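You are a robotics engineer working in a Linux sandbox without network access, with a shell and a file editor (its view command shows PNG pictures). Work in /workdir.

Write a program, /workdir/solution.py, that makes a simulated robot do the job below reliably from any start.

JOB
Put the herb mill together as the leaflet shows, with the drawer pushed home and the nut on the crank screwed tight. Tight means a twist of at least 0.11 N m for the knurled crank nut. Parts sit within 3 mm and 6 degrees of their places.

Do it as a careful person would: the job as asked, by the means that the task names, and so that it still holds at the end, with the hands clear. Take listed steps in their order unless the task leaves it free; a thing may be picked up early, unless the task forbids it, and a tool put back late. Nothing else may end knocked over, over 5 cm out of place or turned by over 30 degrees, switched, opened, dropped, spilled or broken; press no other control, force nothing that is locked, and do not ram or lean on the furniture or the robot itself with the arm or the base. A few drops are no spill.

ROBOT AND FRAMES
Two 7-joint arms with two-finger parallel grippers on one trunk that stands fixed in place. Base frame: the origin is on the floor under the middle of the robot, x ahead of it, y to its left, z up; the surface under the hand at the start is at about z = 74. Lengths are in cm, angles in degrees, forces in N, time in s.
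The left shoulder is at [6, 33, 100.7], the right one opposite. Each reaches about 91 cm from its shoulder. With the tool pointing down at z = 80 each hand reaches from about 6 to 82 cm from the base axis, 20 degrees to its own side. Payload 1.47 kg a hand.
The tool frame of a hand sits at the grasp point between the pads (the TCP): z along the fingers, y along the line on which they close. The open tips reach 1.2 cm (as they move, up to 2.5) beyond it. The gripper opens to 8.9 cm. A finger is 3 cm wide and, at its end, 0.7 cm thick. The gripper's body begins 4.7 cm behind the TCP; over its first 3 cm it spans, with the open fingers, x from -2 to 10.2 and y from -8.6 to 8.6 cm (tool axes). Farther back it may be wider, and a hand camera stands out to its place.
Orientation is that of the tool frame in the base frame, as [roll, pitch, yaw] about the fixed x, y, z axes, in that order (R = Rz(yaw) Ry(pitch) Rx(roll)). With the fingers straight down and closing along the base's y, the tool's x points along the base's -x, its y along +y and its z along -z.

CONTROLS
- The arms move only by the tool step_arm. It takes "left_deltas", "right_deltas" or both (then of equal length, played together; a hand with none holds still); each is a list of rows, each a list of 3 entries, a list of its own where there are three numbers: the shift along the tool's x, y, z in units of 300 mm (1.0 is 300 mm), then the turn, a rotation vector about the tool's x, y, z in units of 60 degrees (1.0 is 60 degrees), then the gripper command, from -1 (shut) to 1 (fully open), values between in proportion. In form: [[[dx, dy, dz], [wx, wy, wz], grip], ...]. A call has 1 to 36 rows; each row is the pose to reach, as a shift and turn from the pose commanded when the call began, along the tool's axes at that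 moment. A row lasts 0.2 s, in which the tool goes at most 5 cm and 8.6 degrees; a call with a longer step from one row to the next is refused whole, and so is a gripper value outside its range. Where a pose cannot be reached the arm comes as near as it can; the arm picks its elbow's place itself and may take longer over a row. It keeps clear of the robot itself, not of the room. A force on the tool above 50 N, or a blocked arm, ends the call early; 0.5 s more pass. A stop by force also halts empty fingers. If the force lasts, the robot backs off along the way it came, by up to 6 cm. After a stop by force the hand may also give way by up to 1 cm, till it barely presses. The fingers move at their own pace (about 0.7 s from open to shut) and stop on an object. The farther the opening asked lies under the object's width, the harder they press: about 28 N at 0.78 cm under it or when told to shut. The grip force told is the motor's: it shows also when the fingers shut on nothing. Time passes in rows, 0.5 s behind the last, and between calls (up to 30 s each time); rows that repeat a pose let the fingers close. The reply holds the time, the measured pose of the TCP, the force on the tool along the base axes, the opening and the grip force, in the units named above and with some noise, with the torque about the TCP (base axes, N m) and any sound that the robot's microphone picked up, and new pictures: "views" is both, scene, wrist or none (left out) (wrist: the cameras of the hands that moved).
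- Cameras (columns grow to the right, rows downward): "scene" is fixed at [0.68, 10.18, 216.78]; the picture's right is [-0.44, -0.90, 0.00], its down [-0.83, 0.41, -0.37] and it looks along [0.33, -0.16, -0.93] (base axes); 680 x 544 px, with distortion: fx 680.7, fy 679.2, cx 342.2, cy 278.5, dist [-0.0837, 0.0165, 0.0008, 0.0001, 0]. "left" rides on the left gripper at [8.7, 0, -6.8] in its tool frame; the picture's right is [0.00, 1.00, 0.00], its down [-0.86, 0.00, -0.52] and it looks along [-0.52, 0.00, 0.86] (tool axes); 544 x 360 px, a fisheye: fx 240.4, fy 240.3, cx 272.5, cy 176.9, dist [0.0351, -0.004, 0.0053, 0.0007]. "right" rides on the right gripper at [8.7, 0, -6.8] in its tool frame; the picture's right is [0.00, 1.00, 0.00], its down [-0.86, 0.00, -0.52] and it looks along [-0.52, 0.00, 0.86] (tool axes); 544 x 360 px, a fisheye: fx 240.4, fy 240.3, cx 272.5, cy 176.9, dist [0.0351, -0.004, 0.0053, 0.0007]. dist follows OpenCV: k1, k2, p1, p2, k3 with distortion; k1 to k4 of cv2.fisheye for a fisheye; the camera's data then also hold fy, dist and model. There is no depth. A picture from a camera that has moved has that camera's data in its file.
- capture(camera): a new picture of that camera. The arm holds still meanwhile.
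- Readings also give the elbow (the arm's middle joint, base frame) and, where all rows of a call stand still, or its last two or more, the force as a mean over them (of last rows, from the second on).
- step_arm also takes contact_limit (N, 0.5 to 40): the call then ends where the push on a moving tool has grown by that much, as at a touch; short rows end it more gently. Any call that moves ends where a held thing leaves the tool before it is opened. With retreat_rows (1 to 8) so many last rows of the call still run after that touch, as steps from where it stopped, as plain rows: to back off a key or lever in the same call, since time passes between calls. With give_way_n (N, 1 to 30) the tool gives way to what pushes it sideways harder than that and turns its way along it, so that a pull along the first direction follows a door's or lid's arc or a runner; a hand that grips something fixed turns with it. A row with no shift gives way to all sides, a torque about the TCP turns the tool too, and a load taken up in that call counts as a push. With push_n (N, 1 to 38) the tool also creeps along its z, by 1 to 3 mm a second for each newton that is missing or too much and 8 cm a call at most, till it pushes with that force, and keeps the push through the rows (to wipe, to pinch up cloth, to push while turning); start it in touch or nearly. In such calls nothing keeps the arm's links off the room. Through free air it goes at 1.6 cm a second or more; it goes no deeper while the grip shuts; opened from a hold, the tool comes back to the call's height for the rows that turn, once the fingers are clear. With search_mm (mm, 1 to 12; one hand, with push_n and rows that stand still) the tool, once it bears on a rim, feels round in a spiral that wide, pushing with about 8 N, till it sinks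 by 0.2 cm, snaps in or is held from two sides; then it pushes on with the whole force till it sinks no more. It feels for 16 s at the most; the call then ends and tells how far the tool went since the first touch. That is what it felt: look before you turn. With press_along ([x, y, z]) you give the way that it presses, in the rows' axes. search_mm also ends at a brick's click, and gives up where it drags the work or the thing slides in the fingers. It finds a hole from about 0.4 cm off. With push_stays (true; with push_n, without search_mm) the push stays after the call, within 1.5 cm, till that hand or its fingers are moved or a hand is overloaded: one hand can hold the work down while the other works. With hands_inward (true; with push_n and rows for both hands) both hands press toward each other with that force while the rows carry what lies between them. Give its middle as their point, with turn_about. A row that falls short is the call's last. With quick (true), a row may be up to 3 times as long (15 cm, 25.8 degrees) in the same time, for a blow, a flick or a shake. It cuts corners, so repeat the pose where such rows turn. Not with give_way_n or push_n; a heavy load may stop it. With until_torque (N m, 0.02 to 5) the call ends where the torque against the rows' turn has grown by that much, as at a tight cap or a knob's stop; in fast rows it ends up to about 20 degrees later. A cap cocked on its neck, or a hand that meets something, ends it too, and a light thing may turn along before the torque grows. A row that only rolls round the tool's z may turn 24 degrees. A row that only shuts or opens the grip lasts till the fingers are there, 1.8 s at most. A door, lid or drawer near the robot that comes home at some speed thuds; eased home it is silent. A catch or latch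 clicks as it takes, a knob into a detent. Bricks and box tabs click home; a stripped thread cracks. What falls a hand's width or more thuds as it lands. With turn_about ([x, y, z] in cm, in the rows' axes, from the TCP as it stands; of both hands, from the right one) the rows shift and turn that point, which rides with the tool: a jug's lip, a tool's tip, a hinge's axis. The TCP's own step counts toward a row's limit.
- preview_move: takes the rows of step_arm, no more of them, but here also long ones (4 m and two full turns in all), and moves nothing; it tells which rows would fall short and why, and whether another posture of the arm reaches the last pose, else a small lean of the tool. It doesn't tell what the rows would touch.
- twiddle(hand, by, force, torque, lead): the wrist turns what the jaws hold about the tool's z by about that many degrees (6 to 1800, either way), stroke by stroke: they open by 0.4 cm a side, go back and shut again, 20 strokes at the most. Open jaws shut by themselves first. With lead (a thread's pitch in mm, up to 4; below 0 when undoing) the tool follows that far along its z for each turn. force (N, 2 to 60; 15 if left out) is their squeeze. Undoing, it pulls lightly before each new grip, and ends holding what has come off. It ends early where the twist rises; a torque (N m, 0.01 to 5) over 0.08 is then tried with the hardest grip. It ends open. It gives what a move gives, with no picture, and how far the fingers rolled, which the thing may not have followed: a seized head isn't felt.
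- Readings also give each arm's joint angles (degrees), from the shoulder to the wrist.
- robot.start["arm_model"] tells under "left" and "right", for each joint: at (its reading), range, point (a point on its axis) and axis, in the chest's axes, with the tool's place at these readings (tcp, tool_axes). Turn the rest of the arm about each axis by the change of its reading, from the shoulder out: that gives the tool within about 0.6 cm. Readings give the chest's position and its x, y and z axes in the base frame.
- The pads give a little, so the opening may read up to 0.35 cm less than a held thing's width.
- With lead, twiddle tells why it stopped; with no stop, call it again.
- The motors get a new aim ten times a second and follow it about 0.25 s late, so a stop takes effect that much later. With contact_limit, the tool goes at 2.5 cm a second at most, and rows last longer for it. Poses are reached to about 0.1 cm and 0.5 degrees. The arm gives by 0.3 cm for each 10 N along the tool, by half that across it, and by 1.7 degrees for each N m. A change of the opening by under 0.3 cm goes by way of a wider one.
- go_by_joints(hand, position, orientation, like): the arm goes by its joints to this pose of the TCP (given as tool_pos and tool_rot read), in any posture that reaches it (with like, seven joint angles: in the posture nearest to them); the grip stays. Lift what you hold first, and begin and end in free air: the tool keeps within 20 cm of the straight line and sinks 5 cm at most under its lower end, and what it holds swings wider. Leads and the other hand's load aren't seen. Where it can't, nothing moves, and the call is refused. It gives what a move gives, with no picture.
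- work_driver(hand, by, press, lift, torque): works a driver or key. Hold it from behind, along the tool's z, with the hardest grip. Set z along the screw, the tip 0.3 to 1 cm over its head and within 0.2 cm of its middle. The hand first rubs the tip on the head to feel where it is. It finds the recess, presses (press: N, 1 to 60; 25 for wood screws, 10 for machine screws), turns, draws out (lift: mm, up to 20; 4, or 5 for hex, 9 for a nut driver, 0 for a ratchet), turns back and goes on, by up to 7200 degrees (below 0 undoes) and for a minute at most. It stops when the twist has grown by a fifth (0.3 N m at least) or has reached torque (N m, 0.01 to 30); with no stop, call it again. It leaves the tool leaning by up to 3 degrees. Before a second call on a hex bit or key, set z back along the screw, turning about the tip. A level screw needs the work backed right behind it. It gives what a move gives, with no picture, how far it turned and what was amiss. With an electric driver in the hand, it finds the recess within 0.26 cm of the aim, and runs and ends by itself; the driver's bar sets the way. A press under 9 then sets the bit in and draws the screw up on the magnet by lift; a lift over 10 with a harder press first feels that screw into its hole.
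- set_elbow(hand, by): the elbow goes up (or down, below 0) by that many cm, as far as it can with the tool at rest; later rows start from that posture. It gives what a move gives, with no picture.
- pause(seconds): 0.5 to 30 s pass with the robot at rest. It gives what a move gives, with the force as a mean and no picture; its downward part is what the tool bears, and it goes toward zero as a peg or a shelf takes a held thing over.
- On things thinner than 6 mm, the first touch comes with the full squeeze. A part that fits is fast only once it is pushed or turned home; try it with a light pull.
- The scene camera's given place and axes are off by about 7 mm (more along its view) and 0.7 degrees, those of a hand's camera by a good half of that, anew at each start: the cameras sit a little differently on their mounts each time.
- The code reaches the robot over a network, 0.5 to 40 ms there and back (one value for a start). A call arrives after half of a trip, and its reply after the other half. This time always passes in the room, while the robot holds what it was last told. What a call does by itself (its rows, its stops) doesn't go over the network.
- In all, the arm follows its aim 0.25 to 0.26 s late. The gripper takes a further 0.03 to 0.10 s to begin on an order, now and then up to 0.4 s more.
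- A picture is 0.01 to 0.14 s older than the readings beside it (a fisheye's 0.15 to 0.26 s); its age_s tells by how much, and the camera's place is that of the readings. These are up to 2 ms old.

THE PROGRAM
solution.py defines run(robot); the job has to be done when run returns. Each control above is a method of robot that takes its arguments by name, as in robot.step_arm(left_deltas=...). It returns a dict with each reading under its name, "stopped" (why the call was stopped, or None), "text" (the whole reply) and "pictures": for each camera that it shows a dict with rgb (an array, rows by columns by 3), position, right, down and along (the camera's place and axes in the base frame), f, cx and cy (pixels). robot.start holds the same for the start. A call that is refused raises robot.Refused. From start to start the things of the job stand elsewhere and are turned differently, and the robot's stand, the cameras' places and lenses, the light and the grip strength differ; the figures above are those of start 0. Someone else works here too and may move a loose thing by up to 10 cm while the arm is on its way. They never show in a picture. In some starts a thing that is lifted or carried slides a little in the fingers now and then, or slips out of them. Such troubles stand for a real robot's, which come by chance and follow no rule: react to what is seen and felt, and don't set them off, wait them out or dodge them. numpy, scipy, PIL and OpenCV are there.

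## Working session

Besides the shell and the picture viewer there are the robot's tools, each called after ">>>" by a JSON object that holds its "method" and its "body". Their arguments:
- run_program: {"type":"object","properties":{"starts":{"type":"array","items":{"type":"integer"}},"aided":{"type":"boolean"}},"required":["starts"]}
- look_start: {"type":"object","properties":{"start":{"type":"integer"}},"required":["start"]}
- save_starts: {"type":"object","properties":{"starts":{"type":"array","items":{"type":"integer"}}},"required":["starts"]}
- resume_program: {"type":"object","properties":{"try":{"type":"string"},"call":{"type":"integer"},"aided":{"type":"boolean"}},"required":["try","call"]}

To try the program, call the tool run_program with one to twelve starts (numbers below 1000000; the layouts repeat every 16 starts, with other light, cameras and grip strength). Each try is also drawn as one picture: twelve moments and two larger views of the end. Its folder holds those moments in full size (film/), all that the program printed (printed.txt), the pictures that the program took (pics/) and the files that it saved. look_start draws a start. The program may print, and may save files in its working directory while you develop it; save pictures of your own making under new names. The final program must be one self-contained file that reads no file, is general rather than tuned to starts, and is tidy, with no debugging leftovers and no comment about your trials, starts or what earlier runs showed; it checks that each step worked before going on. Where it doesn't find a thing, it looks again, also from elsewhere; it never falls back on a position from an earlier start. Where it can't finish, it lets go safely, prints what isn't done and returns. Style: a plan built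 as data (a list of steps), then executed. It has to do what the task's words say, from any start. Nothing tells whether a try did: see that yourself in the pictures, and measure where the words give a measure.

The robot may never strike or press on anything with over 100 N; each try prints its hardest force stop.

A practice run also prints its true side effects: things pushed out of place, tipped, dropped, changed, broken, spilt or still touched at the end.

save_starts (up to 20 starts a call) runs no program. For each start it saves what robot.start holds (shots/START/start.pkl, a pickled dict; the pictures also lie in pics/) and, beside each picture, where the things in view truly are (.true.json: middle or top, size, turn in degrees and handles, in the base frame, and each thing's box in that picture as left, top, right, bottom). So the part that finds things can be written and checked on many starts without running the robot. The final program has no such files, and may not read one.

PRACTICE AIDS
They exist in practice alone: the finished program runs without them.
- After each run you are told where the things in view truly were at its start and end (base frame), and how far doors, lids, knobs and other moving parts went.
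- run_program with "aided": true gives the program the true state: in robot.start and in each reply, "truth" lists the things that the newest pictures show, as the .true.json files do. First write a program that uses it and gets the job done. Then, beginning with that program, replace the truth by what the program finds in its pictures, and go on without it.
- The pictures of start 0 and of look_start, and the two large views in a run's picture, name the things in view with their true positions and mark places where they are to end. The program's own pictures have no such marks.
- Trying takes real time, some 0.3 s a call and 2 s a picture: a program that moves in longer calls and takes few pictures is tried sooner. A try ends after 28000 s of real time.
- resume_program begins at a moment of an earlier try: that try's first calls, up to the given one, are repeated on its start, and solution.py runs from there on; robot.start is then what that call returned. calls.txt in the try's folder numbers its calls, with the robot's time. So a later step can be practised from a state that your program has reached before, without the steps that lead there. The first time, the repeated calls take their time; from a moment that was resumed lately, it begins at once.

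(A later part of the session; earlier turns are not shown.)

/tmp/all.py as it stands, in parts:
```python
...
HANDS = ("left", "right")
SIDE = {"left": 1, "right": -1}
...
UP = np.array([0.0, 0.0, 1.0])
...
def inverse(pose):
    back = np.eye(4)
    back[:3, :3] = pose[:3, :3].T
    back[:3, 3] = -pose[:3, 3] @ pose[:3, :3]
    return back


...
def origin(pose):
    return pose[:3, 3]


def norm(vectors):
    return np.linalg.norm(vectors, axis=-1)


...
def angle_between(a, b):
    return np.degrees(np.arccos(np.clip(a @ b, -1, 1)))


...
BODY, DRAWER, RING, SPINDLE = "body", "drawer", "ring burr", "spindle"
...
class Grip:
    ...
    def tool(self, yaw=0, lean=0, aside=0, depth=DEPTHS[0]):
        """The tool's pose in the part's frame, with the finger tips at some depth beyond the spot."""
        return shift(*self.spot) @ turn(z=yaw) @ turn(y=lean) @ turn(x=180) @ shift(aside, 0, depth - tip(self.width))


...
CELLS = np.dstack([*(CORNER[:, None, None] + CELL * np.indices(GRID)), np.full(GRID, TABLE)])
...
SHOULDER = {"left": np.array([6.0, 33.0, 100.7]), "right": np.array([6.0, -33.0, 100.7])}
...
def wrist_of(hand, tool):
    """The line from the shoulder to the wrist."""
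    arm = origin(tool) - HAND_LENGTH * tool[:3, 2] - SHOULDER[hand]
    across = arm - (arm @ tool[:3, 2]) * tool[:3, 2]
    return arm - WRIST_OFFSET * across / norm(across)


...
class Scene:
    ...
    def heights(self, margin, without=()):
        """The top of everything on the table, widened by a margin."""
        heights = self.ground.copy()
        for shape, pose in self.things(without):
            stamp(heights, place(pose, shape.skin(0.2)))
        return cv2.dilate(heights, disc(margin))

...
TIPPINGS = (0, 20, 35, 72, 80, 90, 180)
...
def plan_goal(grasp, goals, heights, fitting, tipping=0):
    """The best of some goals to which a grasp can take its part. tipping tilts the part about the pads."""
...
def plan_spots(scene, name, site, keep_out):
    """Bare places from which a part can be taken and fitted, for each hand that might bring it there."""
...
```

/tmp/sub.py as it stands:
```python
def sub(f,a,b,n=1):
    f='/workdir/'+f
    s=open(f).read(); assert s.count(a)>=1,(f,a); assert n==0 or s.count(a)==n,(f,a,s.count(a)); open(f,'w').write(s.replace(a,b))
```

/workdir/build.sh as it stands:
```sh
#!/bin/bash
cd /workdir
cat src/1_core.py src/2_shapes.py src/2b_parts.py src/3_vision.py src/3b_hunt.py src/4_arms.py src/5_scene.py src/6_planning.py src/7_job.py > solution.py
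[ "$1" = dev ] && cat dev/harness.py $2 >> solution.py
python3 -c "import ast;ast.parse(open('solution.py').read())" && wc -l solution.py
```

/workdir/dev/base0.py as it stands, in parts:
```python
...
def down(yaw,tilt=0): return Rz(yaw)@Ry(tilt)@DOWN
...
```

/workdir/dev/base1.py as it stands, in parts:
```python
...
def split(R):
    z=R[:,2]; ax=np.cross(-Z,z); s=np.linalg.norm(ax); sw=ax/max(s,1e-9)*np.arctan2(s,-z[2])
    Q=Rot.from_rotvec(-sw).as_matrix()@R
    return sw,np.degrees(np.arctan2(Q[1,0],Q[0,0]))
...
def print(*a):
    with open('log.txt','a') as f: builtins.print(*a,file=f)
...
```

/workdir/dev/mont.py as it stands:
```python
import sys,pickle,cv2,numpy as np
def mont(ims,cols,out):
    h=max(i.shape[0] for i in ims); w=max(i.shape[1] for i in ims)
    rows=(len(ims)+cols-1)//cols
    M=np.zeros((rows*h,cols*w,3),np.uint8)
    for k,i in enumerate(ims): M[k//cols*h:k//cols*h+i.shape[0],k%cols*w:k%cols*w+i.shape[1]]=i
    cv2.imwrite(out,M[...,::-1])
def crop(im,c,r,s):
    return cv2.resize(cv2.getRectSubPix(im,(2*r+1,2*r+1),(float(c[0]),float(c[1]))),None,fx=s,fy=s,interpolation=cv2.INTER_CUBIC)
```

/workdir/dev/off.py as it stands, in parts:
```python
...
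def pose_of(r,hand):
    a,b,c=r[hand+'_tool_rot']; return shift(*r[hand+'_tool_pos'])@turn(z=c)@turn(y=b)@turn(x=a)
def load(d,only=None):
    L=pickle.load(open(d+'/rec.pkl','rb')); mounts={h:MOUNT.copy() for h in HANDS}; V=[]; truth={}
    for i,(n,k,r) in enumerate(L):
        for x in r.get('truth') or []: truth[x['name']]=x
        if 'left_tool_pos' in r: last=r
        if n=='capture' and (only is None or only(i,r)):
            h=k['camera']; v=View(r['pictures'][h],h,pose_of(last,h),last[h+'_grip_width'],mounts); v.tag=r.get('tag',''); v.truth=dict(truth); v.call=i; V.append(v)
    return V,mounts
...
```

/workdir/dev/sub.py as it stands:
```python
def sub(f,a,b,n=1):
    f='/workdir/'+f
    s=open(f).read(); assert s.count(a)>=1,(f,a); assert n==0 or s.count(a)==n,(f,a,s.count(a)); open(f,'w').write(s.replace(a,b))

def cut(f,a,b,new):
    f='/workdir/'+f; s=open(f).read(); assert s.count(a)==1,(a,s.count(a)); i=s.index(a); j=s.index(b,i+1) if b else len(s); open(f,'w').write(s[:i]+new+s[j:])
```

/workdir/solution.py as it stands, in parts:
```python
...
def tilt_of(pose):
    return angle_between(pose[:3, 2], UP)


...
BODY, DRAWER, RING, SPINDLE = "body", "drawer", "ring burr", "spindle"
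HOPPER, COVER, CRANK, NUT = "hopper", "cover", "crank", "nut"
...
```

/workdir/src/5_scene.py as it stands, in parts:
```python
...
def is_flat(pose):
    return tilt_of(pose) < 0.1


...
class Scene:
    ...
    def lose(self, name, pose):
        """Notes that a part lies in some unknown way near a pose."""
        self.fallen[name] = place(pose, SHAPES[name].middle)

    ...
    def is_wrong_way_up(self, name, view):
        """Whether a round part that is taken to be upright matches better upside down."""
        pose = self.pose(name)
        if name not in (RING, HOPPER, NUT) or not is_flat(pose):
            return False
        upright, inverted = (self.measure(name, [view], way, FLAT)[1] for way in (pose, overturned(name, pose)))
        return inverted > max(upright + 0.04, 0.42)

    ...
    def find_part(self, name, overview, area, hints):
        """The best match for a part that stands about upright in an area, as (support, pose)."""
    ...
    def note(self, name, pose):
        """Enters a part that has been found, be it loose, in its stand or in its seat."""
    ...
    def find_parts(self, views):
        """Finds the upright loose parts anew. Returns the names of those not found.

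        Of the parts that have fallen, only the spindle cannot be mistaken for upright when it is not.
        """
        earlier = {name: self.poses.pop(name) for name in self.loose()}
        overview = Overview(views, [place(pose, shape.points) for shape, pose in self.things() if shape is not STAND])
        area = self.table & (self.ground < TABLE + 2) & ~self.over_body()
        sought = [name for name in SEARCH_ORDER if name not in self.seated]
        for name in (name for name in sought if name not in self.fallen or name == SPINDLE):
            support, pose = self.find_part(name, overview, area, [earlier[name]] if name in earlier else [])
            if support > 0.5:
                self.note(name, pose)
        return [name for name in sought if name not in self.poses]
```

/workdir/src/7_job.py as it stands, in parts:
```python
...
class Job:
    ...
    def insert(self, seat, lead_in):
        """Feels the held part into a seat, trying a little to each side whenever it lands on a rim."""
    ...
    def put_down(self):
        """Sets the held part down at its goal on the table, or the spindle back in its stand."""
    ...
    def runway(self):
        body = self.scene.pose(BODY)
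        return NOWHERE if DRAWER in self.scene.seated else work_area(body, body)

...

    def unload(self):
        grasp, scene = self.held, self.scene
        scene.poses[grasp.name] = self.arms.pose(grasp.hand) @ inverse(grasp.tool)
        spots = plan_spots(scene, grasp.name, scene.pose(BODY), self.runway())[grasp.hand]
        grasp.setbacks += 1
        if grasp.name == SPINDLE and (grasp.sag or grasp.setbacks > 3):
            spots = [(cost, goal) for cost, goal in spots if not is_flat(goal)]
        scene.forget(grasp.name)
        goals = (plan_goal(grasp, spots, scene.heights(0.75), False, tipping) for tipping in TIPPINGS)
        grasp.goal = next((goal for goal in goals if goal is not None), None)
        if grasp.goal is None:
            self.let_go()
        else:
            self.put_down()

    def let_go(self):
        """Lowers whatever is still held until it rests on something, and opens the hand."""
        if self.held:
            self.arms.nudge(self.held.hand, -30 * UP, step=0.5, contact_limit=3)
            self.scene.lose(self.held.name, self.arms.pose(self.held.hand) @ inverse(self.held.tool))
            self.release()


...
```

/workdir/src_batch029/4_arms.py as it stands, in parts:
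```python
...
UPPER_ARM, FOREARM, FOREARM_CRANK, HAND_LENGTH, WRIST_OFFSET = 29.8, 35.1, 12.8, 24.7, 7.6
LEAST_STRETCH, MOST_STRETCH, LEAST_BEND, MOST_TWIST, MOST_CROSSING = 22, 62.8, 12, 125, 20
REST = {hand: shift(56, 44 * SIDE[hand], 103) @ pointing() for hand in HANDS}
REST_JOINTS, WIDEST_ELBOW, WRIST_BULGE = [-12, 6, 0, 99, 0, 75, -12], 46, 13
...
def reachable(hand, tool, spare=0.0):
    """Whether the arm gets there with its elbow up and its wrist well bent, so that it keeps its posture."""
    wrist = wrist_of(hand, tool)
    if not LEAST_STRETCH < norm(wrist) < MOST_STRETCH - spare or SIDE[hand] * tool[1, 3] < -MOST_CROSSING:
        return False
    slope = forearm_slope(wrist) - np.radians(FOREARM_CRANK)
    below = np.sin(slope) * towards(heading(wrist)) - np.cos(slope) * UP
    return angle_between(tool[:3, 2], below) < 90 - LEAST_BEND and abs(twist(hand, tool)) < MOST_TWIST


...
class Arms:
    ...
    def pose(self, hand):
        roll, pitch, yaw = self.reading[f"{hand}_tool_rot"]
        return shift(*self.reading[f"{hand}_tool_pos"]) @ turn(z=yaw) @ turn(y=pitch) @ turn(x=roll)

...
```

```bash
cd /workdir/dev; cat > t45.py <<'E'
from off import *
R=[]
for d in sorted(glob.glob('/workdir/runs/*/rec.pkl'))[::-1]:
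    L=pickle.load(open(d,'rb')); prev=None
    for i,(n,k,r) in enumerate(L):
        if n!='step_arm': continue
        for h in HANDS:
            if h+'_deltas' in k:
                T=pose_of(r,h); w=SHOULDER[h]+wrist_of(h,T); key=(d,r.get('tag','').split('/')[-1] if 'tag' in r else '',h,round(w[0]/3))
                if w[0]<21 and key!=prev: R.append((w[0],d.split('/')[-2],i,h,w,origin(T),round(angle_between(T[:3,2],-UP)),r[h+'_joint angles'][2],r.get('tag'),'meet' in r['text']))
                prev=key
for x in sorted(R,key=lambda x:x[0])[:70]: print(*x[1:])
print(len(R))
E
timeout 200 python t45.py | cut -c1-200
```

```text
034_start214 385 right [ 4.33 10.12 90.11] [28.43 11.39 80.87] 74 145.4 clear_hands/park True
034_start214 377 right [ 4.42 10.15 90.1 ] [28.54 11.41 80.9 ] 74 147.2 unload/put_down/carry True
034_start214 383 right [ 4.43 10.32 87.75] [28.41 11.45 78.18] 74 147.4 let_go/release False
034_start214 382 right [ 4.5  10.35 87.71] [28.48 11.48 78.14] 74 147.4 let_go False
034_start214 376 right [ 6.19 -0.16 96.72] [25.63  4.95 80.47] 52 108.4 set_aside/put_down/carry True
034_start195 93 left [ 9.25 -2.34 90.59] [32.43 -3.62 79.23] 68 22.4 set_aside/put_down/carry False
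034_start214 220 left [ 9.4  -9.   90.53] [ 32.61 -10.37  79.24] 68 -31.5 set_aside/put_down/carry False
034_start214 301 left [ 9.51 -9.91 86.98] [ 33.9  -10.74  78.47] 76 -32.9 set_aside/put_down False
034_start214 302 left [ 9.53 -9.86 87.02] [ 33.9  -10.74  78.48] 76 -32.9 set_aside/put_down/release False
034_start195 95 left [ 9.54 -2.69 88.1 ] [32.55 -3.83 76.39] 68 21.2 set_aside/put_down False
034_start214 299 left [ 9.54 -9.78 89.25] [ 34.04 -10.74  81.07] 76 -34.3 set_aside/put_down/carry False
034_start195 96 left [ 9.55 -2.58 88.11] [32.56 -3.72 76.4 ] 68 21.2 set_aside/put_down/release False
034_start214 223 left [ 9.57 -9.14 87.94] [ 32.62 -10.43  76.32] 68 -30.3 set_aside/put_down/release False
034_start214 222 left [ 9.58 -9.15 87.95] [ 32.63 -10.44  76.33] 68 -30.3 fetch/set_aside/put_down False
034_start195 612 right [10.07  9.12 90.49] [33.34 10.45 79.32] 68 -4.6 set_aside/put_down/carry False
034_start214 240 right [10.18 -3.89 90.82] [32.72 -8.86 79.19] 70 48.7 set_aside/put_down/carry False
034_start195 614 right [10.39  9.3  87.83] [33.5  10.56 76.32] 68 -4.6 fetch/set_aside/put_down False
034_start195 615 right [10.39  9.21 87.85] [33.5  10.47 76.34] 68 -4.7 set_aside/put_down/release False
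034_start214 242 right [10.4  -3.79 88.39] [32.69 -8.86 76.33] 70 45.8 fetch/set_aside/put_down False
034_start214 243 right [10.41 -3.6  88.36] [32.67 -8.84 76.33] 70 45.8 set_aside/put_down/release False
034_start195 184 right [10.86 -6.37 91.2 ] [ 33.45 -11.56  79.77] 70 30.2 set_aside/put_down/carry False
034_start195 186 right [11.12 -6.15 88.65] [ 33.48 -11.48  76.84] 70 29.7 fetch/set_aside/put_down False
034_start195 187 right [11.12 -6.15 88.65] [ 33.48 -11.48  76.84] 70 29.7 set_aside/put_down/release False
014_start27 47 right [ 13.73 -32.5  107.04] [ 32.86 -31.13  89.72] 31 -61.7 None False
013_start18 51 right [ 14.44 -32.51 106.14] [ 33.55 -31.31  88.78] 31 -67.1 None False
034_start214 180 left [14.97  2.97 91.57] [37.57  7.74 79.98] 68 115.1 unload/put_down/carry False
014_start26 51 right [ 15.28 -28.56 105.85] [ 32.67 -20.26  88.63] 31 -43.3 None False
034_start214 182 left [15.34  3.03 89.07] [37.73  7.82 77.08] 68 119.5 recover/unload/put_down False
034_start214 183 left [15.34  3.04 89.07] [37.73  7.83 77.08] 68 119.5 unload/put_down/release False
034_start195 331 left [15.55 -4.17 89.36] [39.36  1.26 80.91] 76 -13.6 set_aside/put_down/carry False
034_start195 334 left [15.7  -4.07 86.98] [39.33  1.36 78.04] 76 -13.1 set_aside/put_down/release False
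034_start195 333 left [15.74 -4.11 86.88] [39.35  1.36 77.92] 76 -13.1 fetch/set_aside/put_down False
034_start195 349 left [15.8  -6.21 91.84] [38.87 -1.27 81.3 ] 70 -57.1 set_aside/put_down/carry False
034_start195 351 left [16.07 -6.2  89.13] [38.96 -1.2  78.22] 70 -54.0 fetch/set_aside/put_down False
034_start195 352 left [16.07 -6.2  89.13] [38.96 -1.2  78.22] 70 -54.0 set_aside/put_down/release False
034_start195 239 left [ 16.82  11.93 103.09] [32.16 11.41 82.3 ] 32 8.0 set_aside/pick False
034_start214 179 left [16.82  6.66 93.99] [37.96  9.11 79.33] 58 108.8 set_aside/put_down/carry True
013_start16 47 right [ 17.41 -35.06 106.76] [ 36.41 -38.42  89.57] 31 -47.1 None False
014_start72 16 left [ 17.48  25.93 102.58] [36.89 13.89 90.49] 45 -115.5 None False
034_start195 470 left [ 17.82 -19.77  90.07] [ 40.92 -14.8   79.6 ] 70 -13.0 set_aside/put_down/carry False
034_start195 473 left [ 18.   -19.88  87.36] [ 40.97 -14.86  76.64] 70 -12.8 set_aside/put_down/release False
034_start195 472 left [ 18.01 -19.87  87.39] [ 40.97 -14.86  76.64] 70 -12.8 set_aside/put_down False
013_start20 47 right [ 18.09 -38.99 106.87] [ 35.27 -47.57  89.58] 31 -45.4 None False
014_start27 39 right [ 18.19 -29.01 107.87] [ 36.42 -22.96  90.58] 31 -46.3 None False
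013_start16 24 left [ 18.4   22.94 105.85] [33.41 10.86 88.63] 31 21.7 None False
034_start214 355 right [ 18.41 -15.63 116.25] [26.17 -6.79 93.24] 10 -7.8 examine/look_around/look False
034_start214 36 right [ 18.87 -29.31 121.09] [ 37.99 -28.13 103.74] 31 7.7 survey/tour False
034_start195 294 right [ 19.01 -29.47 121.24] [ 38.07 -28.18 103.83] 31 11.0 recover/survey/tour False
034_start195 294 left [ 19.04  29.38 121.  ] [ 38.13  28.13 103.62] 31 11.8 recover/survey/tour False
031_start198 36 left [ 19.07  29.35 121.04] [ 38.19  28.18 103.69] 31 17.5 survey/tour False
031_start198 36 right [ 19.09 -29.36 121.2 ] [ 38.2  -28.03 103.86] 31 8.3 survey/tour False
034_start214 36 left [ 19.15  29.46 121.15] [ 38.27  28.16 103.81] 31 18.0 survey/tour False
013_start20 43 right [ 19.49 -30.82 106.16] [ 38.52 -28.02  88.9 ] 31 -29.8 None False
027_start186 155 right [ 20.09 -19.9  112.46] [31.66 -9.34 91.9 ] 20 23.5 fetch/glance/look False
014_start25 51 right [ 20.12 -30.67 105.95] [ 39.07 -27.55  88.66] 31 -58.0 None False
014_start28 39 right [ 20.41 -26.16 107.76] [ 37.76 -17.78  90.54] 31 -64.1 None False
034_start195 102 right [ 20.43 -17.86 107.6 ] [32.35 -5.33 88.4 ] 25 20.5 examine/look_around/look False
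022_start168 34 left [ 20.53  21.94 116.53] [28.23 15.8  92.64] 5 20.4 study_body/find_mouth/look False
027_start188 32 right [ 20.56 -19.15 114.2 ] [30.57 -9.8  92.29] 15 16.0 study_body/find_mouth/look False
021_start124 32 right [ 20.62 -19.32 114.47] [30.59 -9.87 92.58] 15 10.8 study_body/find_mouth/look False
031_start200 34 left [ 20.67  21.72 116.48] [28.34 15.96 92.49] 5 20.7 study_body/find_mouth/look False
022_start168 52 right [ 20.68 -17.4  111.69] [31.36 -5.9  91.16] 20 16.6 fetch/glance/look False
016_start98 88 left [ 20.76  21.01 112.15] [32.94 11.33 91.51] 20 18.4 fetch/glance/look False
034_start195 121 right [ 20.85 -17.11 109.37] [32.69 -4.42 90.23] 25 65.8 fetch/glance/look False
034_start195 142 right [ 20.87 -10.53 116.26] [28.21 -1.27 93.28] 10 -8.1 examine/look_around/look False
034_start214 337 right [ 20.92 -21.24 112.74] [ 33.22 -11.72  92.1 ] 20 23.0 fetch/glance/look False
66
```

```bash
cd /workdir && python - <<'E'
import sys; sys.path.insert(0,'dev')
from sub import sub
sub('src/4_arms.py','''LEAST_STRETCH, MOST_STRETCH, LEAST_BEND, MOST_TWIST, MOST_CROSSING = 22, 62.8, 12, 125, 20
''','''LEAST_STRETCH, MOST_STRETCH, LEAST_AHEAD, LEAST_BEND, MOST_TWIST, MOST_CROSSING = 22, 62.8, 3.2, 12, 125, 20
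''')
sub('src/4_arms.py','''    """Whether the arm gets there with its elbow up and its wrist well bent, so that it keeps its posture."""
    wrist = wrist_of(hand, tool)
    if not LEAST_STRETCH < norm(wrist) < MOST_STRETCH - spare or SIDE[hand] * tool[1, 3] < -MOST_CROSSING:
        return False
''','''    """Whether the arm gets there in its usual posture: elbow up, the wrist well bent and ahead of the trunk."""
    wrist = wrist_of(hand, tool)
    if wrist[0] < LEAST_AHEAD or SIDE[hand] * tool[1, 3] < -MOST_CROSSING:
        return False
    if not LEAST_STRETCH < norm(wrist) < MOST_STRETCH - spare:
        return False
''')
sub('src/7_job.py','''    def unload(self):
        grasp, scene = self.held, self.scene
        scene.poses[grasp.name] = self.arms.pose(grasp.hand) @ inverse(grasp.tool)
        spots = plan_spots(scene, grasp.name, scene.pose(BODY), self.runway())[grasp.hand]
''','''    def unload(self):
        """Sets the held part down, each time that fails farther from the place last tried."""
        grasp, scene = self.held, self.scene
        scene.poses[grasp.name] = self.arms.pose(grasp.hand) @ inverse(grasp.tool)
        tried = norm((CELLS - origin(grasp.goal))[..., :2]) < 3 * grasp.setbacks
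        spots = plan_spots(scene, grasp.name, scene.pose(BODY), self.runway() | tried)[grasp.hand]
''')
sub('src/7_job.py','''        goals = (plan_goal(grasp, spots, scene.heights(0.75), False, tipping) for tipping in TIPPINGS)
        grasp.goal = next((goal for goal in goals if goal is not None), None)
        if grasp.goal is None:
            self.let_go()
        else:
            self.put_down()
''','''        for tipping in TIPPINGS:
            goal = plan_goal(grasp, spots, scene.heights(0.75), False, tipping)
            if goal is not None:
                grasp.goal = goal
                self.put_down()
                return
        self.let_go()
''')
E
./build.sh; awk '/\[ ?(9[0-9][0-9]|10[0-9][0-9]|11[0-9][0-9]) #/' runs/034_start195/log.txt | grep  "nut\|STEP" | grep -v "step start_nut/insert" | cut -c1-200 | head -50; cat dev/all.sh
```

```text
2242 solution.py
[ 904 #474] STAGED nut: true tilt 180
[ 904 #474]  STEP start_nut  real 1215
[ 916 #478]    measure update nut 0.62 [ 42.29 -14.06  74.  ] yaw -30.0 tilt 0.0 moved [ 0.04 -0.06 -0.  ] err [-0.11  0.04 -0.   -0.  ] truetilt 180
[ 919 #480]    measure <genexpr> nut 0.74 [ 42.36 -14.1   74.  ] yaw -30.0 tilt 0.0 moved [ 0.07 -0.04  0.  ] err [-0.04  0.   -0.   -0.  ] truetilt 180
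[ 919 #480]    measure <genexpr> nut 0.62 [ 42.22 -14.15  75.79] yaw -30.0 tilt 180.0 moved [-0.08 -0.09  0.  ] err [-0.18 -0.05  1.79 -0.  ] truetilt 180
[ 919 #480]    measure update nut 0.74 [ 42.36 -14.1   74.  ] yaw -30.0 tilt 0.0 moved [ 0.07 -0.04  0.  ] err [-0.04  0.   -0.   -0.  ] truetilt 180
[ 922 #482]       step start_nut/fetch/pick {'contact_limit': 5} r [ 42.14 -14.34  76.93] F[0.6, 0.5, 0.3] w5.0 []
[ 926 #487]   PICK nut True right lean 0 twist 3 w 2.78 goal [58.52 -1.27 92.68] [-8.4, 13.3, 34.2, 141.2, -15.1, 28.8, 8.0] err [-0.09 -0.01  0.   -0.  ] truetilt 180
[ 931 #489]       step start_nut/present/carry {'contact_limit': 4} r [58.66 -1.11 98.78] F[0.4, -0.4, -1.0] w2.78 []
[ 931 #490]    measure check_in_hand nut 0.50 [58.66 -1.05 95.7 ] yaw 29.4 tilt 0.4 moved [ 0.03  0.06 -0.03] err [ 0.06 -0.05 -0.    0.  ] truetilt 180
[ 931 #490]    measure check_in_hand nut 0.71 [58.68 -0.97 95.62] yaw 29.3 tilt 5.5 moved [ 0.04  0.14 -0.1 ] err [ 0.08  0.03 -0.08 -0.  ] truetilt 180
[ 931 #490]    measure check_in_hand nut 0.57 [58.67 -0.75 95.78] yaw 28.8 tilt 11.7 moved [0.03 0.14 0.03] err [ 0.07  0.25  0.08 -0.  ] truetilt 180
[ 931 #490]    measure check_in_hand nut 0.64 [58.66 -1.32 95.54] yaw 29.2 tilt 7.7 moved [ 0.02  0.01 -0.2 ] err [ 0.06 -0.32 -0.16 -0.  ] truetilt 180
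[ 931 #490]    measure check_in_hand nut 0.64 [58.7  -0.62 95.97] yaw 29.4 tilt 3.1 moved [0.06 0.49 0.75] err [ 0.1   0.38  0.27 -0.  ] truetilt 180
[ 931 #490]    measure check_in_hand nut 0.71 [58.68 -0.95 95.63] yaw 29.3 tilt 6.1 moved [ 0.04 -0.06  0.38] err [ 0.08  0.05 -0.07  0.  ] truetilt 180
[ 931 #490]    measure check_in_hand nut 0.55 [58.68 -1.11 95.73] yaw 29.1 tilt 9.4 moved [0.04 0.21 0.48] err [ 0.08 -0.11  0.03  0.  ] truetilt 180
[ 931 #490]    measure check_in_hand nut 0.35 [58.63 -1.14 95.01] yaw 29.4 tilt 2.3 moved [-0.   -0.03  0.28] err [ 0.03 -0.14 -0.69 -0.  ] truetilt 180
[ 931 #490]    measure check_in_hand nut 0.33 [58.66 -1.14 94.95] yaw 29.3 tilt 6.0 moved [ 0.02 -0.25  0.2 ] err [ 0.06 -0.14 -0.75  0.  ] truetilt 180
[ 931 #490]    measure check_in_hand nut 0.28 [58.67 -1.53 94.76] yaw 27.8 tilt 20.6 moved [ 0.04 -0.2   0.02] err [ 0.07 -0.53 -0.94  0.  ] truetilt 180
[ 931 #490]    measure check_in_hand nut 0.38 [58.66 -1.49 93.77] yaw 29.3 tilt 4.6 moved [ 0.02 -0.38 -0.45] err [ 0.06 -0.49 -1.93 -0.  ] truetilt 180
[ 931 #490]    measure check_in_hand nut 0.35 [58.63 -1.01 94.19] yaw 29.4 tilt 0.6 moved [-0.02 -0.12 -0.06] err [ 0.03 -0.01 -1.51  0.  ] truetilt 180
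[ 931 #490]    measure check_in_hand nut 0.40 [58.66 -1.49 93.88] yaw 29.2 tilt 6.4 moved [ 0.03 -0.16 -0.37] err [ 0.06 -0.49 -1.82  0.  ] truetilt 180
[1006 #579] start the nut on its thread: the nut does not go in
[1006 #579]  STEP recover  real 1415
[1006 #579]   PUT nut [40.    3.75 74.  ] 0
[1015 #584]  STEP survey  real 1428
[1033 #597]    found nut 0.75 [39.99  3.94 74.59] tilt 7 err [-0.02 -0.06 -0.3  -0.  ] truetilt 180
[1033 #597]  STEP start_nut  real 1457
[1050 #604]    HUNT 3v r10 score 0.73 nut 0.59 [39.9   3.99 75.11] tilt 171 [[40.0, 3.9, 74.9], 180]
[1050 #604]    HUNT 3v r10 score 0.50 nut 0.67 [40.04  3.92 74.8 ] tilt 7 err [ 0.01  0.13 -0.08  0.  ] truetilt 180
[1050 #604]  STEP set_aside nut real 1478
[1070 #607]    measure update nut 0.51 [40.02  3.87 75.99] yaw -28.6 tilt 171.0 moved [ 0.02 -0.01  0.  ] err [ 0.02 -0.03  1.99  0.  ] truetilt 180
[1075 #611]   PICK nut False right lean 148 twist 87 w 2.74 goal [34.65 10.23 75.29] [42.1, 27.7, 15.2, 116.3, -41.8, 48.6, -48.6] err [ 0.01  0.01  1.97 -0.  ] truetilt 179
[1075 #611]   PUT nut [34.65 10.23 75.29] 80
[1105 #623]    HUNT 3v r10 score 0.40 nut 0.59 [35.61  9.93 75.47] tilt 91 [[35.7, 9.9, 75.4], 90]
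[1105 #623]    HUNT 3v r10 score 0.37 nut 0.49 [35.78  9.88 75.45] tilt 80 [[35.7, 9.9, 75.4], 90]
[1105 #623]  STEP set_aside nut real 1550
[1113 #625]    measure update nut 0.65 [34.75 10.15 75.48] yaw -106.0 tilt 90.9 moved [ 0.01 -0.02 -0.01] err [-0.95  0.25  1.98  0.  ] truetilt 90
[1119 #632]   PICK nut False left lean 70 twist 21 w 2.79 goal [35.75 10.   74.  ] [48.3, 19.8, -14.9, 126.3, 14.2, 55.5, 7.0] err [-1.01  0.28  1.99 -0.  ] truetilt 89
[1119 #632]   PUT nut [35.75 10.   74.  ] 0
[1135 #639]    measure update nut 0.75 [35.74  9.96 74.  ] yaw -180.0 tilt 0.0 moved [-0.01 -0.04  0.  ] err [ 0.04 -0.04  0.    0.  ] truetilt 0
[1145 #642]    measure <genexpr> nut 0.80 [35.75  9.96 74.  ] yaw 180.0 tilt 0.0 moved [ 0.01  0.   -0.  ] err [ 0.05 -0.04 -0.    0.  ] truetilt 0
[1145 #642]    measure <genexpr> nut 0.41 [35.72  9.87 75.79] yaw -180.0 tilt 180.0 moved [-0.02 -0.09  0.  ] err [ 0.02 -0.13  1.79  0.  ] truetilt 0
[1145 #642]    measure update nut 0.80 [35.75  9.96 74.  ] yaw 180.0 tilt 0.0 moved [ 0.01  0.   -0.  ] err [ 0.05 -0.04 -0.    0.  ] truetilt 0
[1148 #644]       step start_nut/fetch/pick {'contact_limit': 5} r [35.26  9.97 76.91] F[-0.8, -0.5, -0.3] w4.96 []
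[1152 #649]   PICK nut True right lean 0 twist 5 w 2.81 goal [58.5  -1.34 92.68] [37.9, 28.3, 18.2, 115.6, -14.1, 38.4, 5.1] err [ 0.02 -0.01  0.01  0.  ] truetilt 1
[1157 #651]       step start_nut/present/carry {'contact_limit': 4} r [58.52 -1.21 98.89] F[-0.4, 0.0, -1.0] w2.81 []
[1157 #652]    measure check_in_hand nut 0.83 [58.55 -1.22 95.82] yaw -151.0 tilt 0.2 moved [ 0.03  0.   -0.02] err [ 0.05 -0.02  0.02 -0.  ] truetilt 1
[1157 #652]    measure check_in_hand nut 0.86 [58.54 -1.33 95.72] yaw -151.0 tilt 0.8 moved [ 0.02 -0.11 -0.11] err [ 0.04 -0.13 -0.08  0.  ] truetilt 1
[1171 #668]   INSERTED nut [-0.21 -0.08  0.01]
#!/bin/bash
cd /workdir/dev
A="${2:-range(16)}"
(OMP_NUM_THREADS=1 python3 fake.py "list($A)[0::2]" "${1:-[0]}" > /tmp/f0.txt 2>&1 & OMP_NUM_THREADS=1 python3 fake.py "list($A)[1::2]" "${1:-[0]}" > /tmp/f1.txt 2>&1; wait); cat /tmp/f0.txt /tmp/f1.txt | grep -v "HANDS 1 in tighten\|: test$\|elbow y\|slipped out of the fingers$" | sed 's/slide_drawer_in/sdi/g; s/bring\///g; s/\/travel//g' | cut -c1-300
```

```bash
cd /workdir && python - <<'E'
import sys; sys.path.insert(0,'dev')
from sub import sub
sub('src/5_scene.py','''        """Whether a round part that is taken to be upright matches better upside down."""
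        pose = self.pose(name)
        if name not in (RING, HOPPER, NUT) or not is_flat(pose):''','''        """Whether a tube-like part that is taken to be upright matches better upside down."""
        pose = self.pose(name)
        if name not in (RING, HOPPER) or not is_flat(pose):''')
sub('src/5_scene.py','''            support, pose = self.find_part(name, overview, area, [earlier[name]] if name in earlier else [])
            if support > 0.5:
                self.note(name, pose)
''','''            hints = [earlier[name]] if name in earlier else []
            support, pose = self.find_part(name, overview, area, hints)
            if support > 0.5:
                self.note(name, pose)
                if any(tilt_of(hint) > 45 for hint in hints):
                    self.lose(name, pose)
''')
E
./build.sh; cp solution.py solution_batch035.py.bak; diff solution_batch032.py.bak solution.py; python -m pyflakes solution.py 2>&1 | head; awk 'length>120' solution.py | wc -l; timeout 200 dev/all.sh
```

```text
2245 solution.py
324a325,329
> def overturned(name, pose):
>     """The pose in which a part takes up the same room the other way up."""
>     return pose @ shift(*SHAPES[name].middle) @ UPSIDE_DOWN @ shift(*-SHAPES[name].middle)
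> 
> 
721c726
< LEAST_STRETCH, MOST_STRETCH, LEAST_BEND, MOST_TWIST, MOST_CROSSING = 22, 62.8, 12, 125, 20
---
> LEAST_STRETCH, MOST_STRETCH, LEAST_AHEAD, LEAST_BEND, MOST_TWIST, MOST_CROSSING = 22, 62.8, 3.2, 12, 125, 20
771c776
<     """Whether the arm gets there with its elbow up and its wrist well bent, so that it keeps its posture."""
---
>     """Whether the arm gets there in its usual posture: elbow up, the wrist well bent and ahead of the trunk."""
773c778,780
<     if not LEAST_STRETCH < norm(wrist) < MOST_STRETCH - spare or SIDE[hand] * tool[1, 3] < -MOST_CROSSING:
---
>     if wrist[0] < LEAST_AHEAD or SIDE[hand] * tool[1, 3] < -MOST_CROSSING:
>         return False
>     if not LEAST_STRETCH < norm(wrist) < MOST_STRETCH - spare:
1056a1064,1071
>     def is_wrong_way_up(self, name, view):
>         """Whether a tube-like part that is taken to be upright matches better upside down."""
>         pose = self.pose(name)
>         if name not in (RING, HOPPER) or not is_flat(pose):
>             return False
>         upright, inverted = (self.measure(name, [view], way, FLAT)[1] for way in (pose, overturned(name, pose)))
>         return inverted > max(upright + 0.04, 0.42)
> 
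1126c1141
<         shape, things, hunt = SHAPES[name], self.things([name]), self.start_hunt(name, views)
---
>         things, hunt = self.things([name]), self.start_hunt(name, views)
1134c1149
<             poses += [pose @ shift(z=2 * shape.middle[2]) @ UPSIDE_DOWN for pose in poses[:1]]
---
>             poses += [overturned(RING, pose) for pose in poses[:1]]
1165c1180,1181
<             support, pose = self.find_part(name, overview, area, [earlier[name]] if name in earlier else [])
---
>             hints = [earlier[name]] if name in earlier else []
>             support, pose = self.find_part(name, overview, area, hints)
1167a1184,1185
>                 if any(tilt_of(hint) > 45 for hint in hints):
>                     self.lose(name, pose)
1773c1791,1795
<             if not self.update(name, self.shoot(hand)):
---
>             view = self.shoot(hand)
>             if scene.is_wrong_way_up(name, view):
>                 scene.lose(name, before)
>                 raise Setback(f"the {name} stands upside down")
>             if not self.update(name, view):
2147a2170
>         """Sets the held part down, each time that fails farther from the place last tried."""
2150c2173,2174
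<         spots = plan_spots(scene, grasp.name, scene.pose(BODY), self.runway())[grasp.hand]
---
>         tried = norm((CELLS - origin(grasp.goal))[..., :2]) < 3 * grasp.setbacks
>         spots = plan_spots(scene, grasp.name, scene.pose(BODY), self.runway() | tried)[grasp.hand]
2155,2160c2179,2185
<         goals = (plan_goal(grasp, spots, scene.heights(0.75), False, tipping) for tipping in TIPPINGS)
<         grasp.goal = next((goal for goal in goals if goal is not None), None)
<         if grasp.goal is None:
<             self.let_go()
<         else:
<             self.put_down()
---
>         for tipping in TIPPINGS:
>             goal = plan_goal(grasp, spots, scene.heights(0.75), False, tipping)
>             if goal is not None:
>                 grasp.goal = goal
>                 self.put_down()
>                 return
>         self.let_go()
python3.13: No module named pyflakes
0
L0 s0 t=581 calls=231 pics=57 cpu=8 err=0.07 crank=4 site=(47,0) sep=1 pushR10 dra~L draL rinR spiL hopR covR craR nutR
L2 s0 t=570 calls=235 pics=58 cpu=9 err=0.07 crank=4 site=(51,5) sep=1 cra~L pushL9 dra~L draR rinL spiL hopR covR craL nutR
L4 s0 t=517 calls=217 pics=51 cpu=7 err=0.07 crank=4 site=(59,-4) sep=2 rin~R dra~R8 draL rinL spiL hopR covR craR nutR
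L6 s0 t=533 calls=220 pics=53 cpu=7 err=0.07 crank=3 site=(54,-3) sep=2 dra~L draR rin~L16 rinL spiL hopL covR craR nutR
L8 s0 t=529 calls=220 pics=51 cpu=7 err=0.07 crank=4 site=(43,10) sep=1 dra~L draR rinL spiL hopL covR craL nut~R16 nutR
L10 s0 t=552 calls=226 pics=57 cpu=8 err=0.07 crank=4 site=(51,9) sep=1 hop~L pushL9 draL rinL spiL hopR covR craR nutR
L12 s0 t=534 calls=223 pics=52 cpu=7 err=0.07 crank=4 site=(45,-0) sep=1 draL rin~L8 rinL spiL hopR covR cra~R craR nutR
L14 s0 t=633 calls=263 pics=65 cpu=11 err=0.07 crank=4 site=(51,10) sep=1 dra~L cra~L pushL19 draL rin~L16 rinL spiL hopR cov~R16 covR craR nutR
L1 s0 t=640 calls=257 pics=63 cpu=10 err=0.07 crank=4 site=(57,0) sep=2 pushR12 draL rin~L24 rinL spiL hopR cov~R8 covR cra~R16 craL nutR
L3 s0 t=509 calls=216 pics=51 cpu=7 err=0.07 crank=4 site=(58,-1) sep=2 hop~R draL rinL spiL hopL covR cra~L8 craR nutR
L5 s0 t=575 calls=235 pics=58 cpu=8 err=0.07 crank=4 site=(51,9) sep=1 pushL10 draL rin~L8 rinL spiL hopR cov~L8 covR craL nutR
L7 s0 t=642 calls=267 pics=63 cpu=11 err=0.07 crank=4 site=(53,7) sep=1 rin~L cra~L pushL21 draL rinL spiL hopR cov~L24 covR craR nut~R8 nutR
L9 s0 t=554 calls=228 pics=57 cpu=8 err=0.07 crank=4 site=(57,-1) sep=2 rin~R pushR9 draL rinL spiL hopR covR craR nutR
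L11 s0 t=565 calls=233 pics=60 cpu=8 err=0.07 crank=4 site=(55,-4) sep=2 pushR12 draL rin~L16 rinL spiL hopR covR cra~R craR nutR
L13 s0 t=603 calls=244 pics=62 cpu=10 err=0.07 crank=4 site=(55,3) sep=2 cra~L pushL18 draL rin~L8 rinL spiL hop~R24 hopR covR craL nutR
L15 s0 t=546 calls=219 pics=55 cpu=7 err=0.07 crank=4 site=(47,13) sep=1 pushL9 draL rinL spiL hopR covR craR nutR
```

>>> {"method": "run_program", "body": {"starts": [218,219,220,221,230]}}

```text
start 218: the program ran to its end; ended at 584 s after 330 calls; force stops 0; side effects: none; picture: runs/035_start218/film.png
truly, at the start (base frame, cm): herb mill body middle [58.3, 15.9, 78.8], turned -4.0 degrees; powder drawer middle [60.6, 48.8, 77.0], turned 148.0 degrees; ring burr middle [60.2, 34.5, 75.9], turned -68.0 degrees; burr spindle middle [67.6, 33.7, 81.4], turned -88.0 degrees; brass hopper middle [61.8, 2.6, 76.8], turned 2.0 degrees; hopper cover middle [66.1, -7.5, 76.0], turned 25.0 degrees; mill crank middle [47.3, -34.5, 75.9], turned 157.0 degrees; knurled crank nut middle [36.1, -18.6, 74.9], turned -151.0 degrees; crank board middle [60.4, -17.1, 74.5], turned -88.0 degrees
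truly, at the end (base frame, cm): herb mill body middle [52.1, 10.2, 78.8], turned -3.0 degrees; powder drawer middle [51.8, 7.9, 78.4], turned -3.0 degrees; ring burr middle [52.1, 10.2, 84.1], turned 176.0 degrees; brass hopper middle [52.0, 10.2, 87.0], turned -2.0 degrees; hopper cover middle [52.0, 10.2, 90.4], turned 23.0 degrees; mill crank middle [55.7, 10.3, 93.6], turned 1.0 degrees; knurled crank nut middle [52.0, 10.2, 93.6], turned -39.0 degrees; burr board middle [62.8, 41.6, 75.5], turned -88.0 degrees; crank board middle [60.4, -17.1, 74.5], turned -88.0 degrees
slide the drawer into the body: the hopper is no longer where it was
The herb mill is put together.

start 219: the program ran to its end; ended at 601 s after 334 calls; force stops 0; side effects: none; picture: runs/035_start219/film.png
truly, at the start (base frame, cm): herb mill body middle [67.1, -8.1, 78.8], turned -110.0 degrees; powder drawer middle [56.5, 31.0, 77.0], turned -135.0 degrees; ring burr middle [48.7, 9.2, 75.7], turned 0.0 degrees; burr spindle middle [62.7, 17.2, 81.4], turned -82.0 degrees; brass hopper middle [40.2, -21.6, 76.8], turned -85.0 degrees; hopper cover middle [62.7, -38.1, 76.0], turned -6.0 degrees; mill crank middle [36.4, -30.8, 75.9], turned 7.0 degrees; knurled crank nut middle [56.2, -37.0, 75.7], turned -126.0 degrees; crank board middle [62.7, -32.6, 74.5], turned -96.0 degrees; burr board middle [57.2, 24.6, 75.5], turned -83.0 degrees
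truly, at the end (base frame, cm): herb mill body middle [56.5, -4.2, 78.8], turned -111.0 degrees; powder drawer middle [54.4, -3.3, 78.4], turned -111.0 degrees; ring burr middle [56.6, -4.1, 84.1], turned 68.0 degrees; brass hopper middle [56.6, -4.2, 87.0], turned -62.0 degrees; hopper cover middle [56.5, -4.3, 90.4], turned 16.0 degrees; mill crank middle [55.5, -7.8, 93.6], turned -107.0 degrees; knurled crank nut middle [56.6, -4.3, 93.6], turned 133.0 degrees; crank board middle [62.7, -32.6, 74.5], turned -96.0 degrees; burr board middle [57.2, 24.6, 75.5], turned -83.0 degrees
The herb mill is put together.

start 220: the program ran to its end; ended at 628 s after 364 calls; force stops 0; side effects: none; picture: runs/035_start220/film.png
truly, at the start (base frame, cm): herb mill body middle [45.0, -0.5, 78.8], turned -58.0 degrees; powder drawer middle [61.0, 34.2, 77.0], turned -155.0 degrees; ring burr middle [75.3, 12.7, 75.1], turned 1.0 degrees; burr spindle middle [63.3, 18.3, 81.4], turned -90.0 degrees; brass hopper middle [41.2, -16.1, 76.8], turned -106.0 degrees; hopper cover middle [66.7, -50.9, 75.2], turned -153.0 degrees; mill crank middle [64.9, -19.9, 76.7], turned 167.0 degrees; knurled crank nut middle [74.0, -40.5, 75.7], turned -44.0 degrees; burr board middle [58.8, 26.4, 75.5], turned -90.0 degrees
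truly, at the end (base frame, cm): herb mill body middle [45.0, -0.5, 78.8], turned -58.0 degrees; powder drawer middle [43.1, -1.7, 78.4], turned -58.0 degrees; ring burr middle [45.0, -0.4, 84.1], turned -59.0 degrees; brass hopper middle [45.1, -0.5, 87.0], turned -73.0 degrees; hopper cover middle [45.0, -0.4, 90.4], turned -113.0 degrees; mill crank middle [47.2, -3.5, 93.6], turned -54.0 degrees; knurled crank nut middle [45.0, -0.4, 93.6], turned 62.0 degrees; crank board middle [66.0, -31.2, 74.5], turned -93.0 degrees; burr board middle [58.8, 26.4, 75.5], turned -90.0 degrees
find the body and the parts: the body does not match what the cameras see
The herb mill is put together.

start 221: the program ran to its end; ended at 848 s after 521 calls; force stops 0; side effects: none; picture: runs/035_start221/film.png
truly, at the start (base frame, cm): herb mill body middle [71.4, 13.5, 78.8], turned -151.0 degrees; powder drawer middle [65.2, 53.8, 77.0], turned -105.0 degrees; ring burr middle [63.5, 33.0, 76.1], turned -42.0 degrees; burr spindle middle [73.5, 37.9, 81.4], turned -88.0 degrees; brass hopper middle [82.0, -17.6, 76.8], turned -78.0 degrees; hopper cover middle [67.2, -17.9, 76.0], turned -152.0 degrees; mill crank middle [52.0, 13.1, 75.9], turned 23.0 degrees; knurled crank nut middle [52.4, -9.3, 74.9], turned -27.0 degrees; burr board middle [68.7, 45.7, 75.5], turned -88.0 degrees; crank board middle [68.3, -17.9, 74.5], turned -91.0 degrees
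truly, at the end (base frame, cm): herb mill body middle [56.4, 4.3, 78.8], turned -149.0 degrees; powder drawer middle [55.3, 6.4, 78.4], turned -149.0 degrees; ring burr middle [56.4, 4.4, 84.1], turned -150.0 degrees; brass hopper middle [56.4, 4.4, 87.0], turned -37.0 degrees; hopper cover middle [56.3, 4.3, 90.4], turned -127.0 degrees; mill crank middle [53.3, 2.2, 93.6], turned -145.0 degrees; knurled crank nut middle [56.4, 4.3, 93.7], turned -82.0 degrees; burr board middle [68.7, 45.7, 75.5], turned -88.0 degrees; crank board middle [68.3, -17.9, 74.5], turned -91.0 degrees
put the hopper on: the hopper slipped out of the fingers
put the cover on: the cover slipped out of the fingers
The herb mill is put together.

start 230: the program ran to its end; ended at 562 s after 326 calls; force stops 0; side effects: none; picture: runs/035_start230/film.png
truly, at the start (base frame, cm): herb mill body middle [53.5, -3.1, 78.8], turned 51.0 degrees; powder drawer middle [59.4, 33.5, 77.0], turned -92.0 degrees; ring burr middle [70.9, 22.3, 75.7], turned -69.0 degrees; burr spindle middle [63.5, 17.8, 81.4], turned -92.0 degrees; brass hopper middle [68.2, 5.1, 76.8], turned 71.0 degrees; hopper cover middle [62.8, -28.6, 76.0], turned 179.0 degrees; mill crank middle [43.9, -30.0, 75.9], turned -47.0 degrees; knurled crank nut middle [61.9, -37.0, 75.7], turned 74.0 degrees; burr board middle [59.3, 26.0, 75.5], turned -92.0 degrees; crank board middle [60.8, -29.7, 74.5], turned -91.0 degrees
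truly, at the end (base frame, cm): herb mill body middle [53.5, -3.1, 78.8], turned 51.0 degrees; powder drawer middle [55.3, -4.6, 78.4], turned 51.0 degrees; ring burr middle [53.5, -3.2, 84.1], turned -129.0 degrees; brass hopper middle [53.5, -3.1, 87.0], turned 32.0 degrees; hopper cover middle [53.5, -3.1, 90.4], turned -127.0 degrees; mill crank middle [55.6, -0.1, 93.6], turned 55.0 degrees; knurled crank nut middle [53.5, -3.1, 93.6], turned 68.0 degrees; crank board middle [60.8, -29.7, 74.5], turned -91.0 degrees; burr board middle [59.2, 26.0, 75.5], turned -92.0 degrees; mill leaflet middle [88.7, -26.5, 87.3], turned -99.0 degrees
The herb mill is put together.
```

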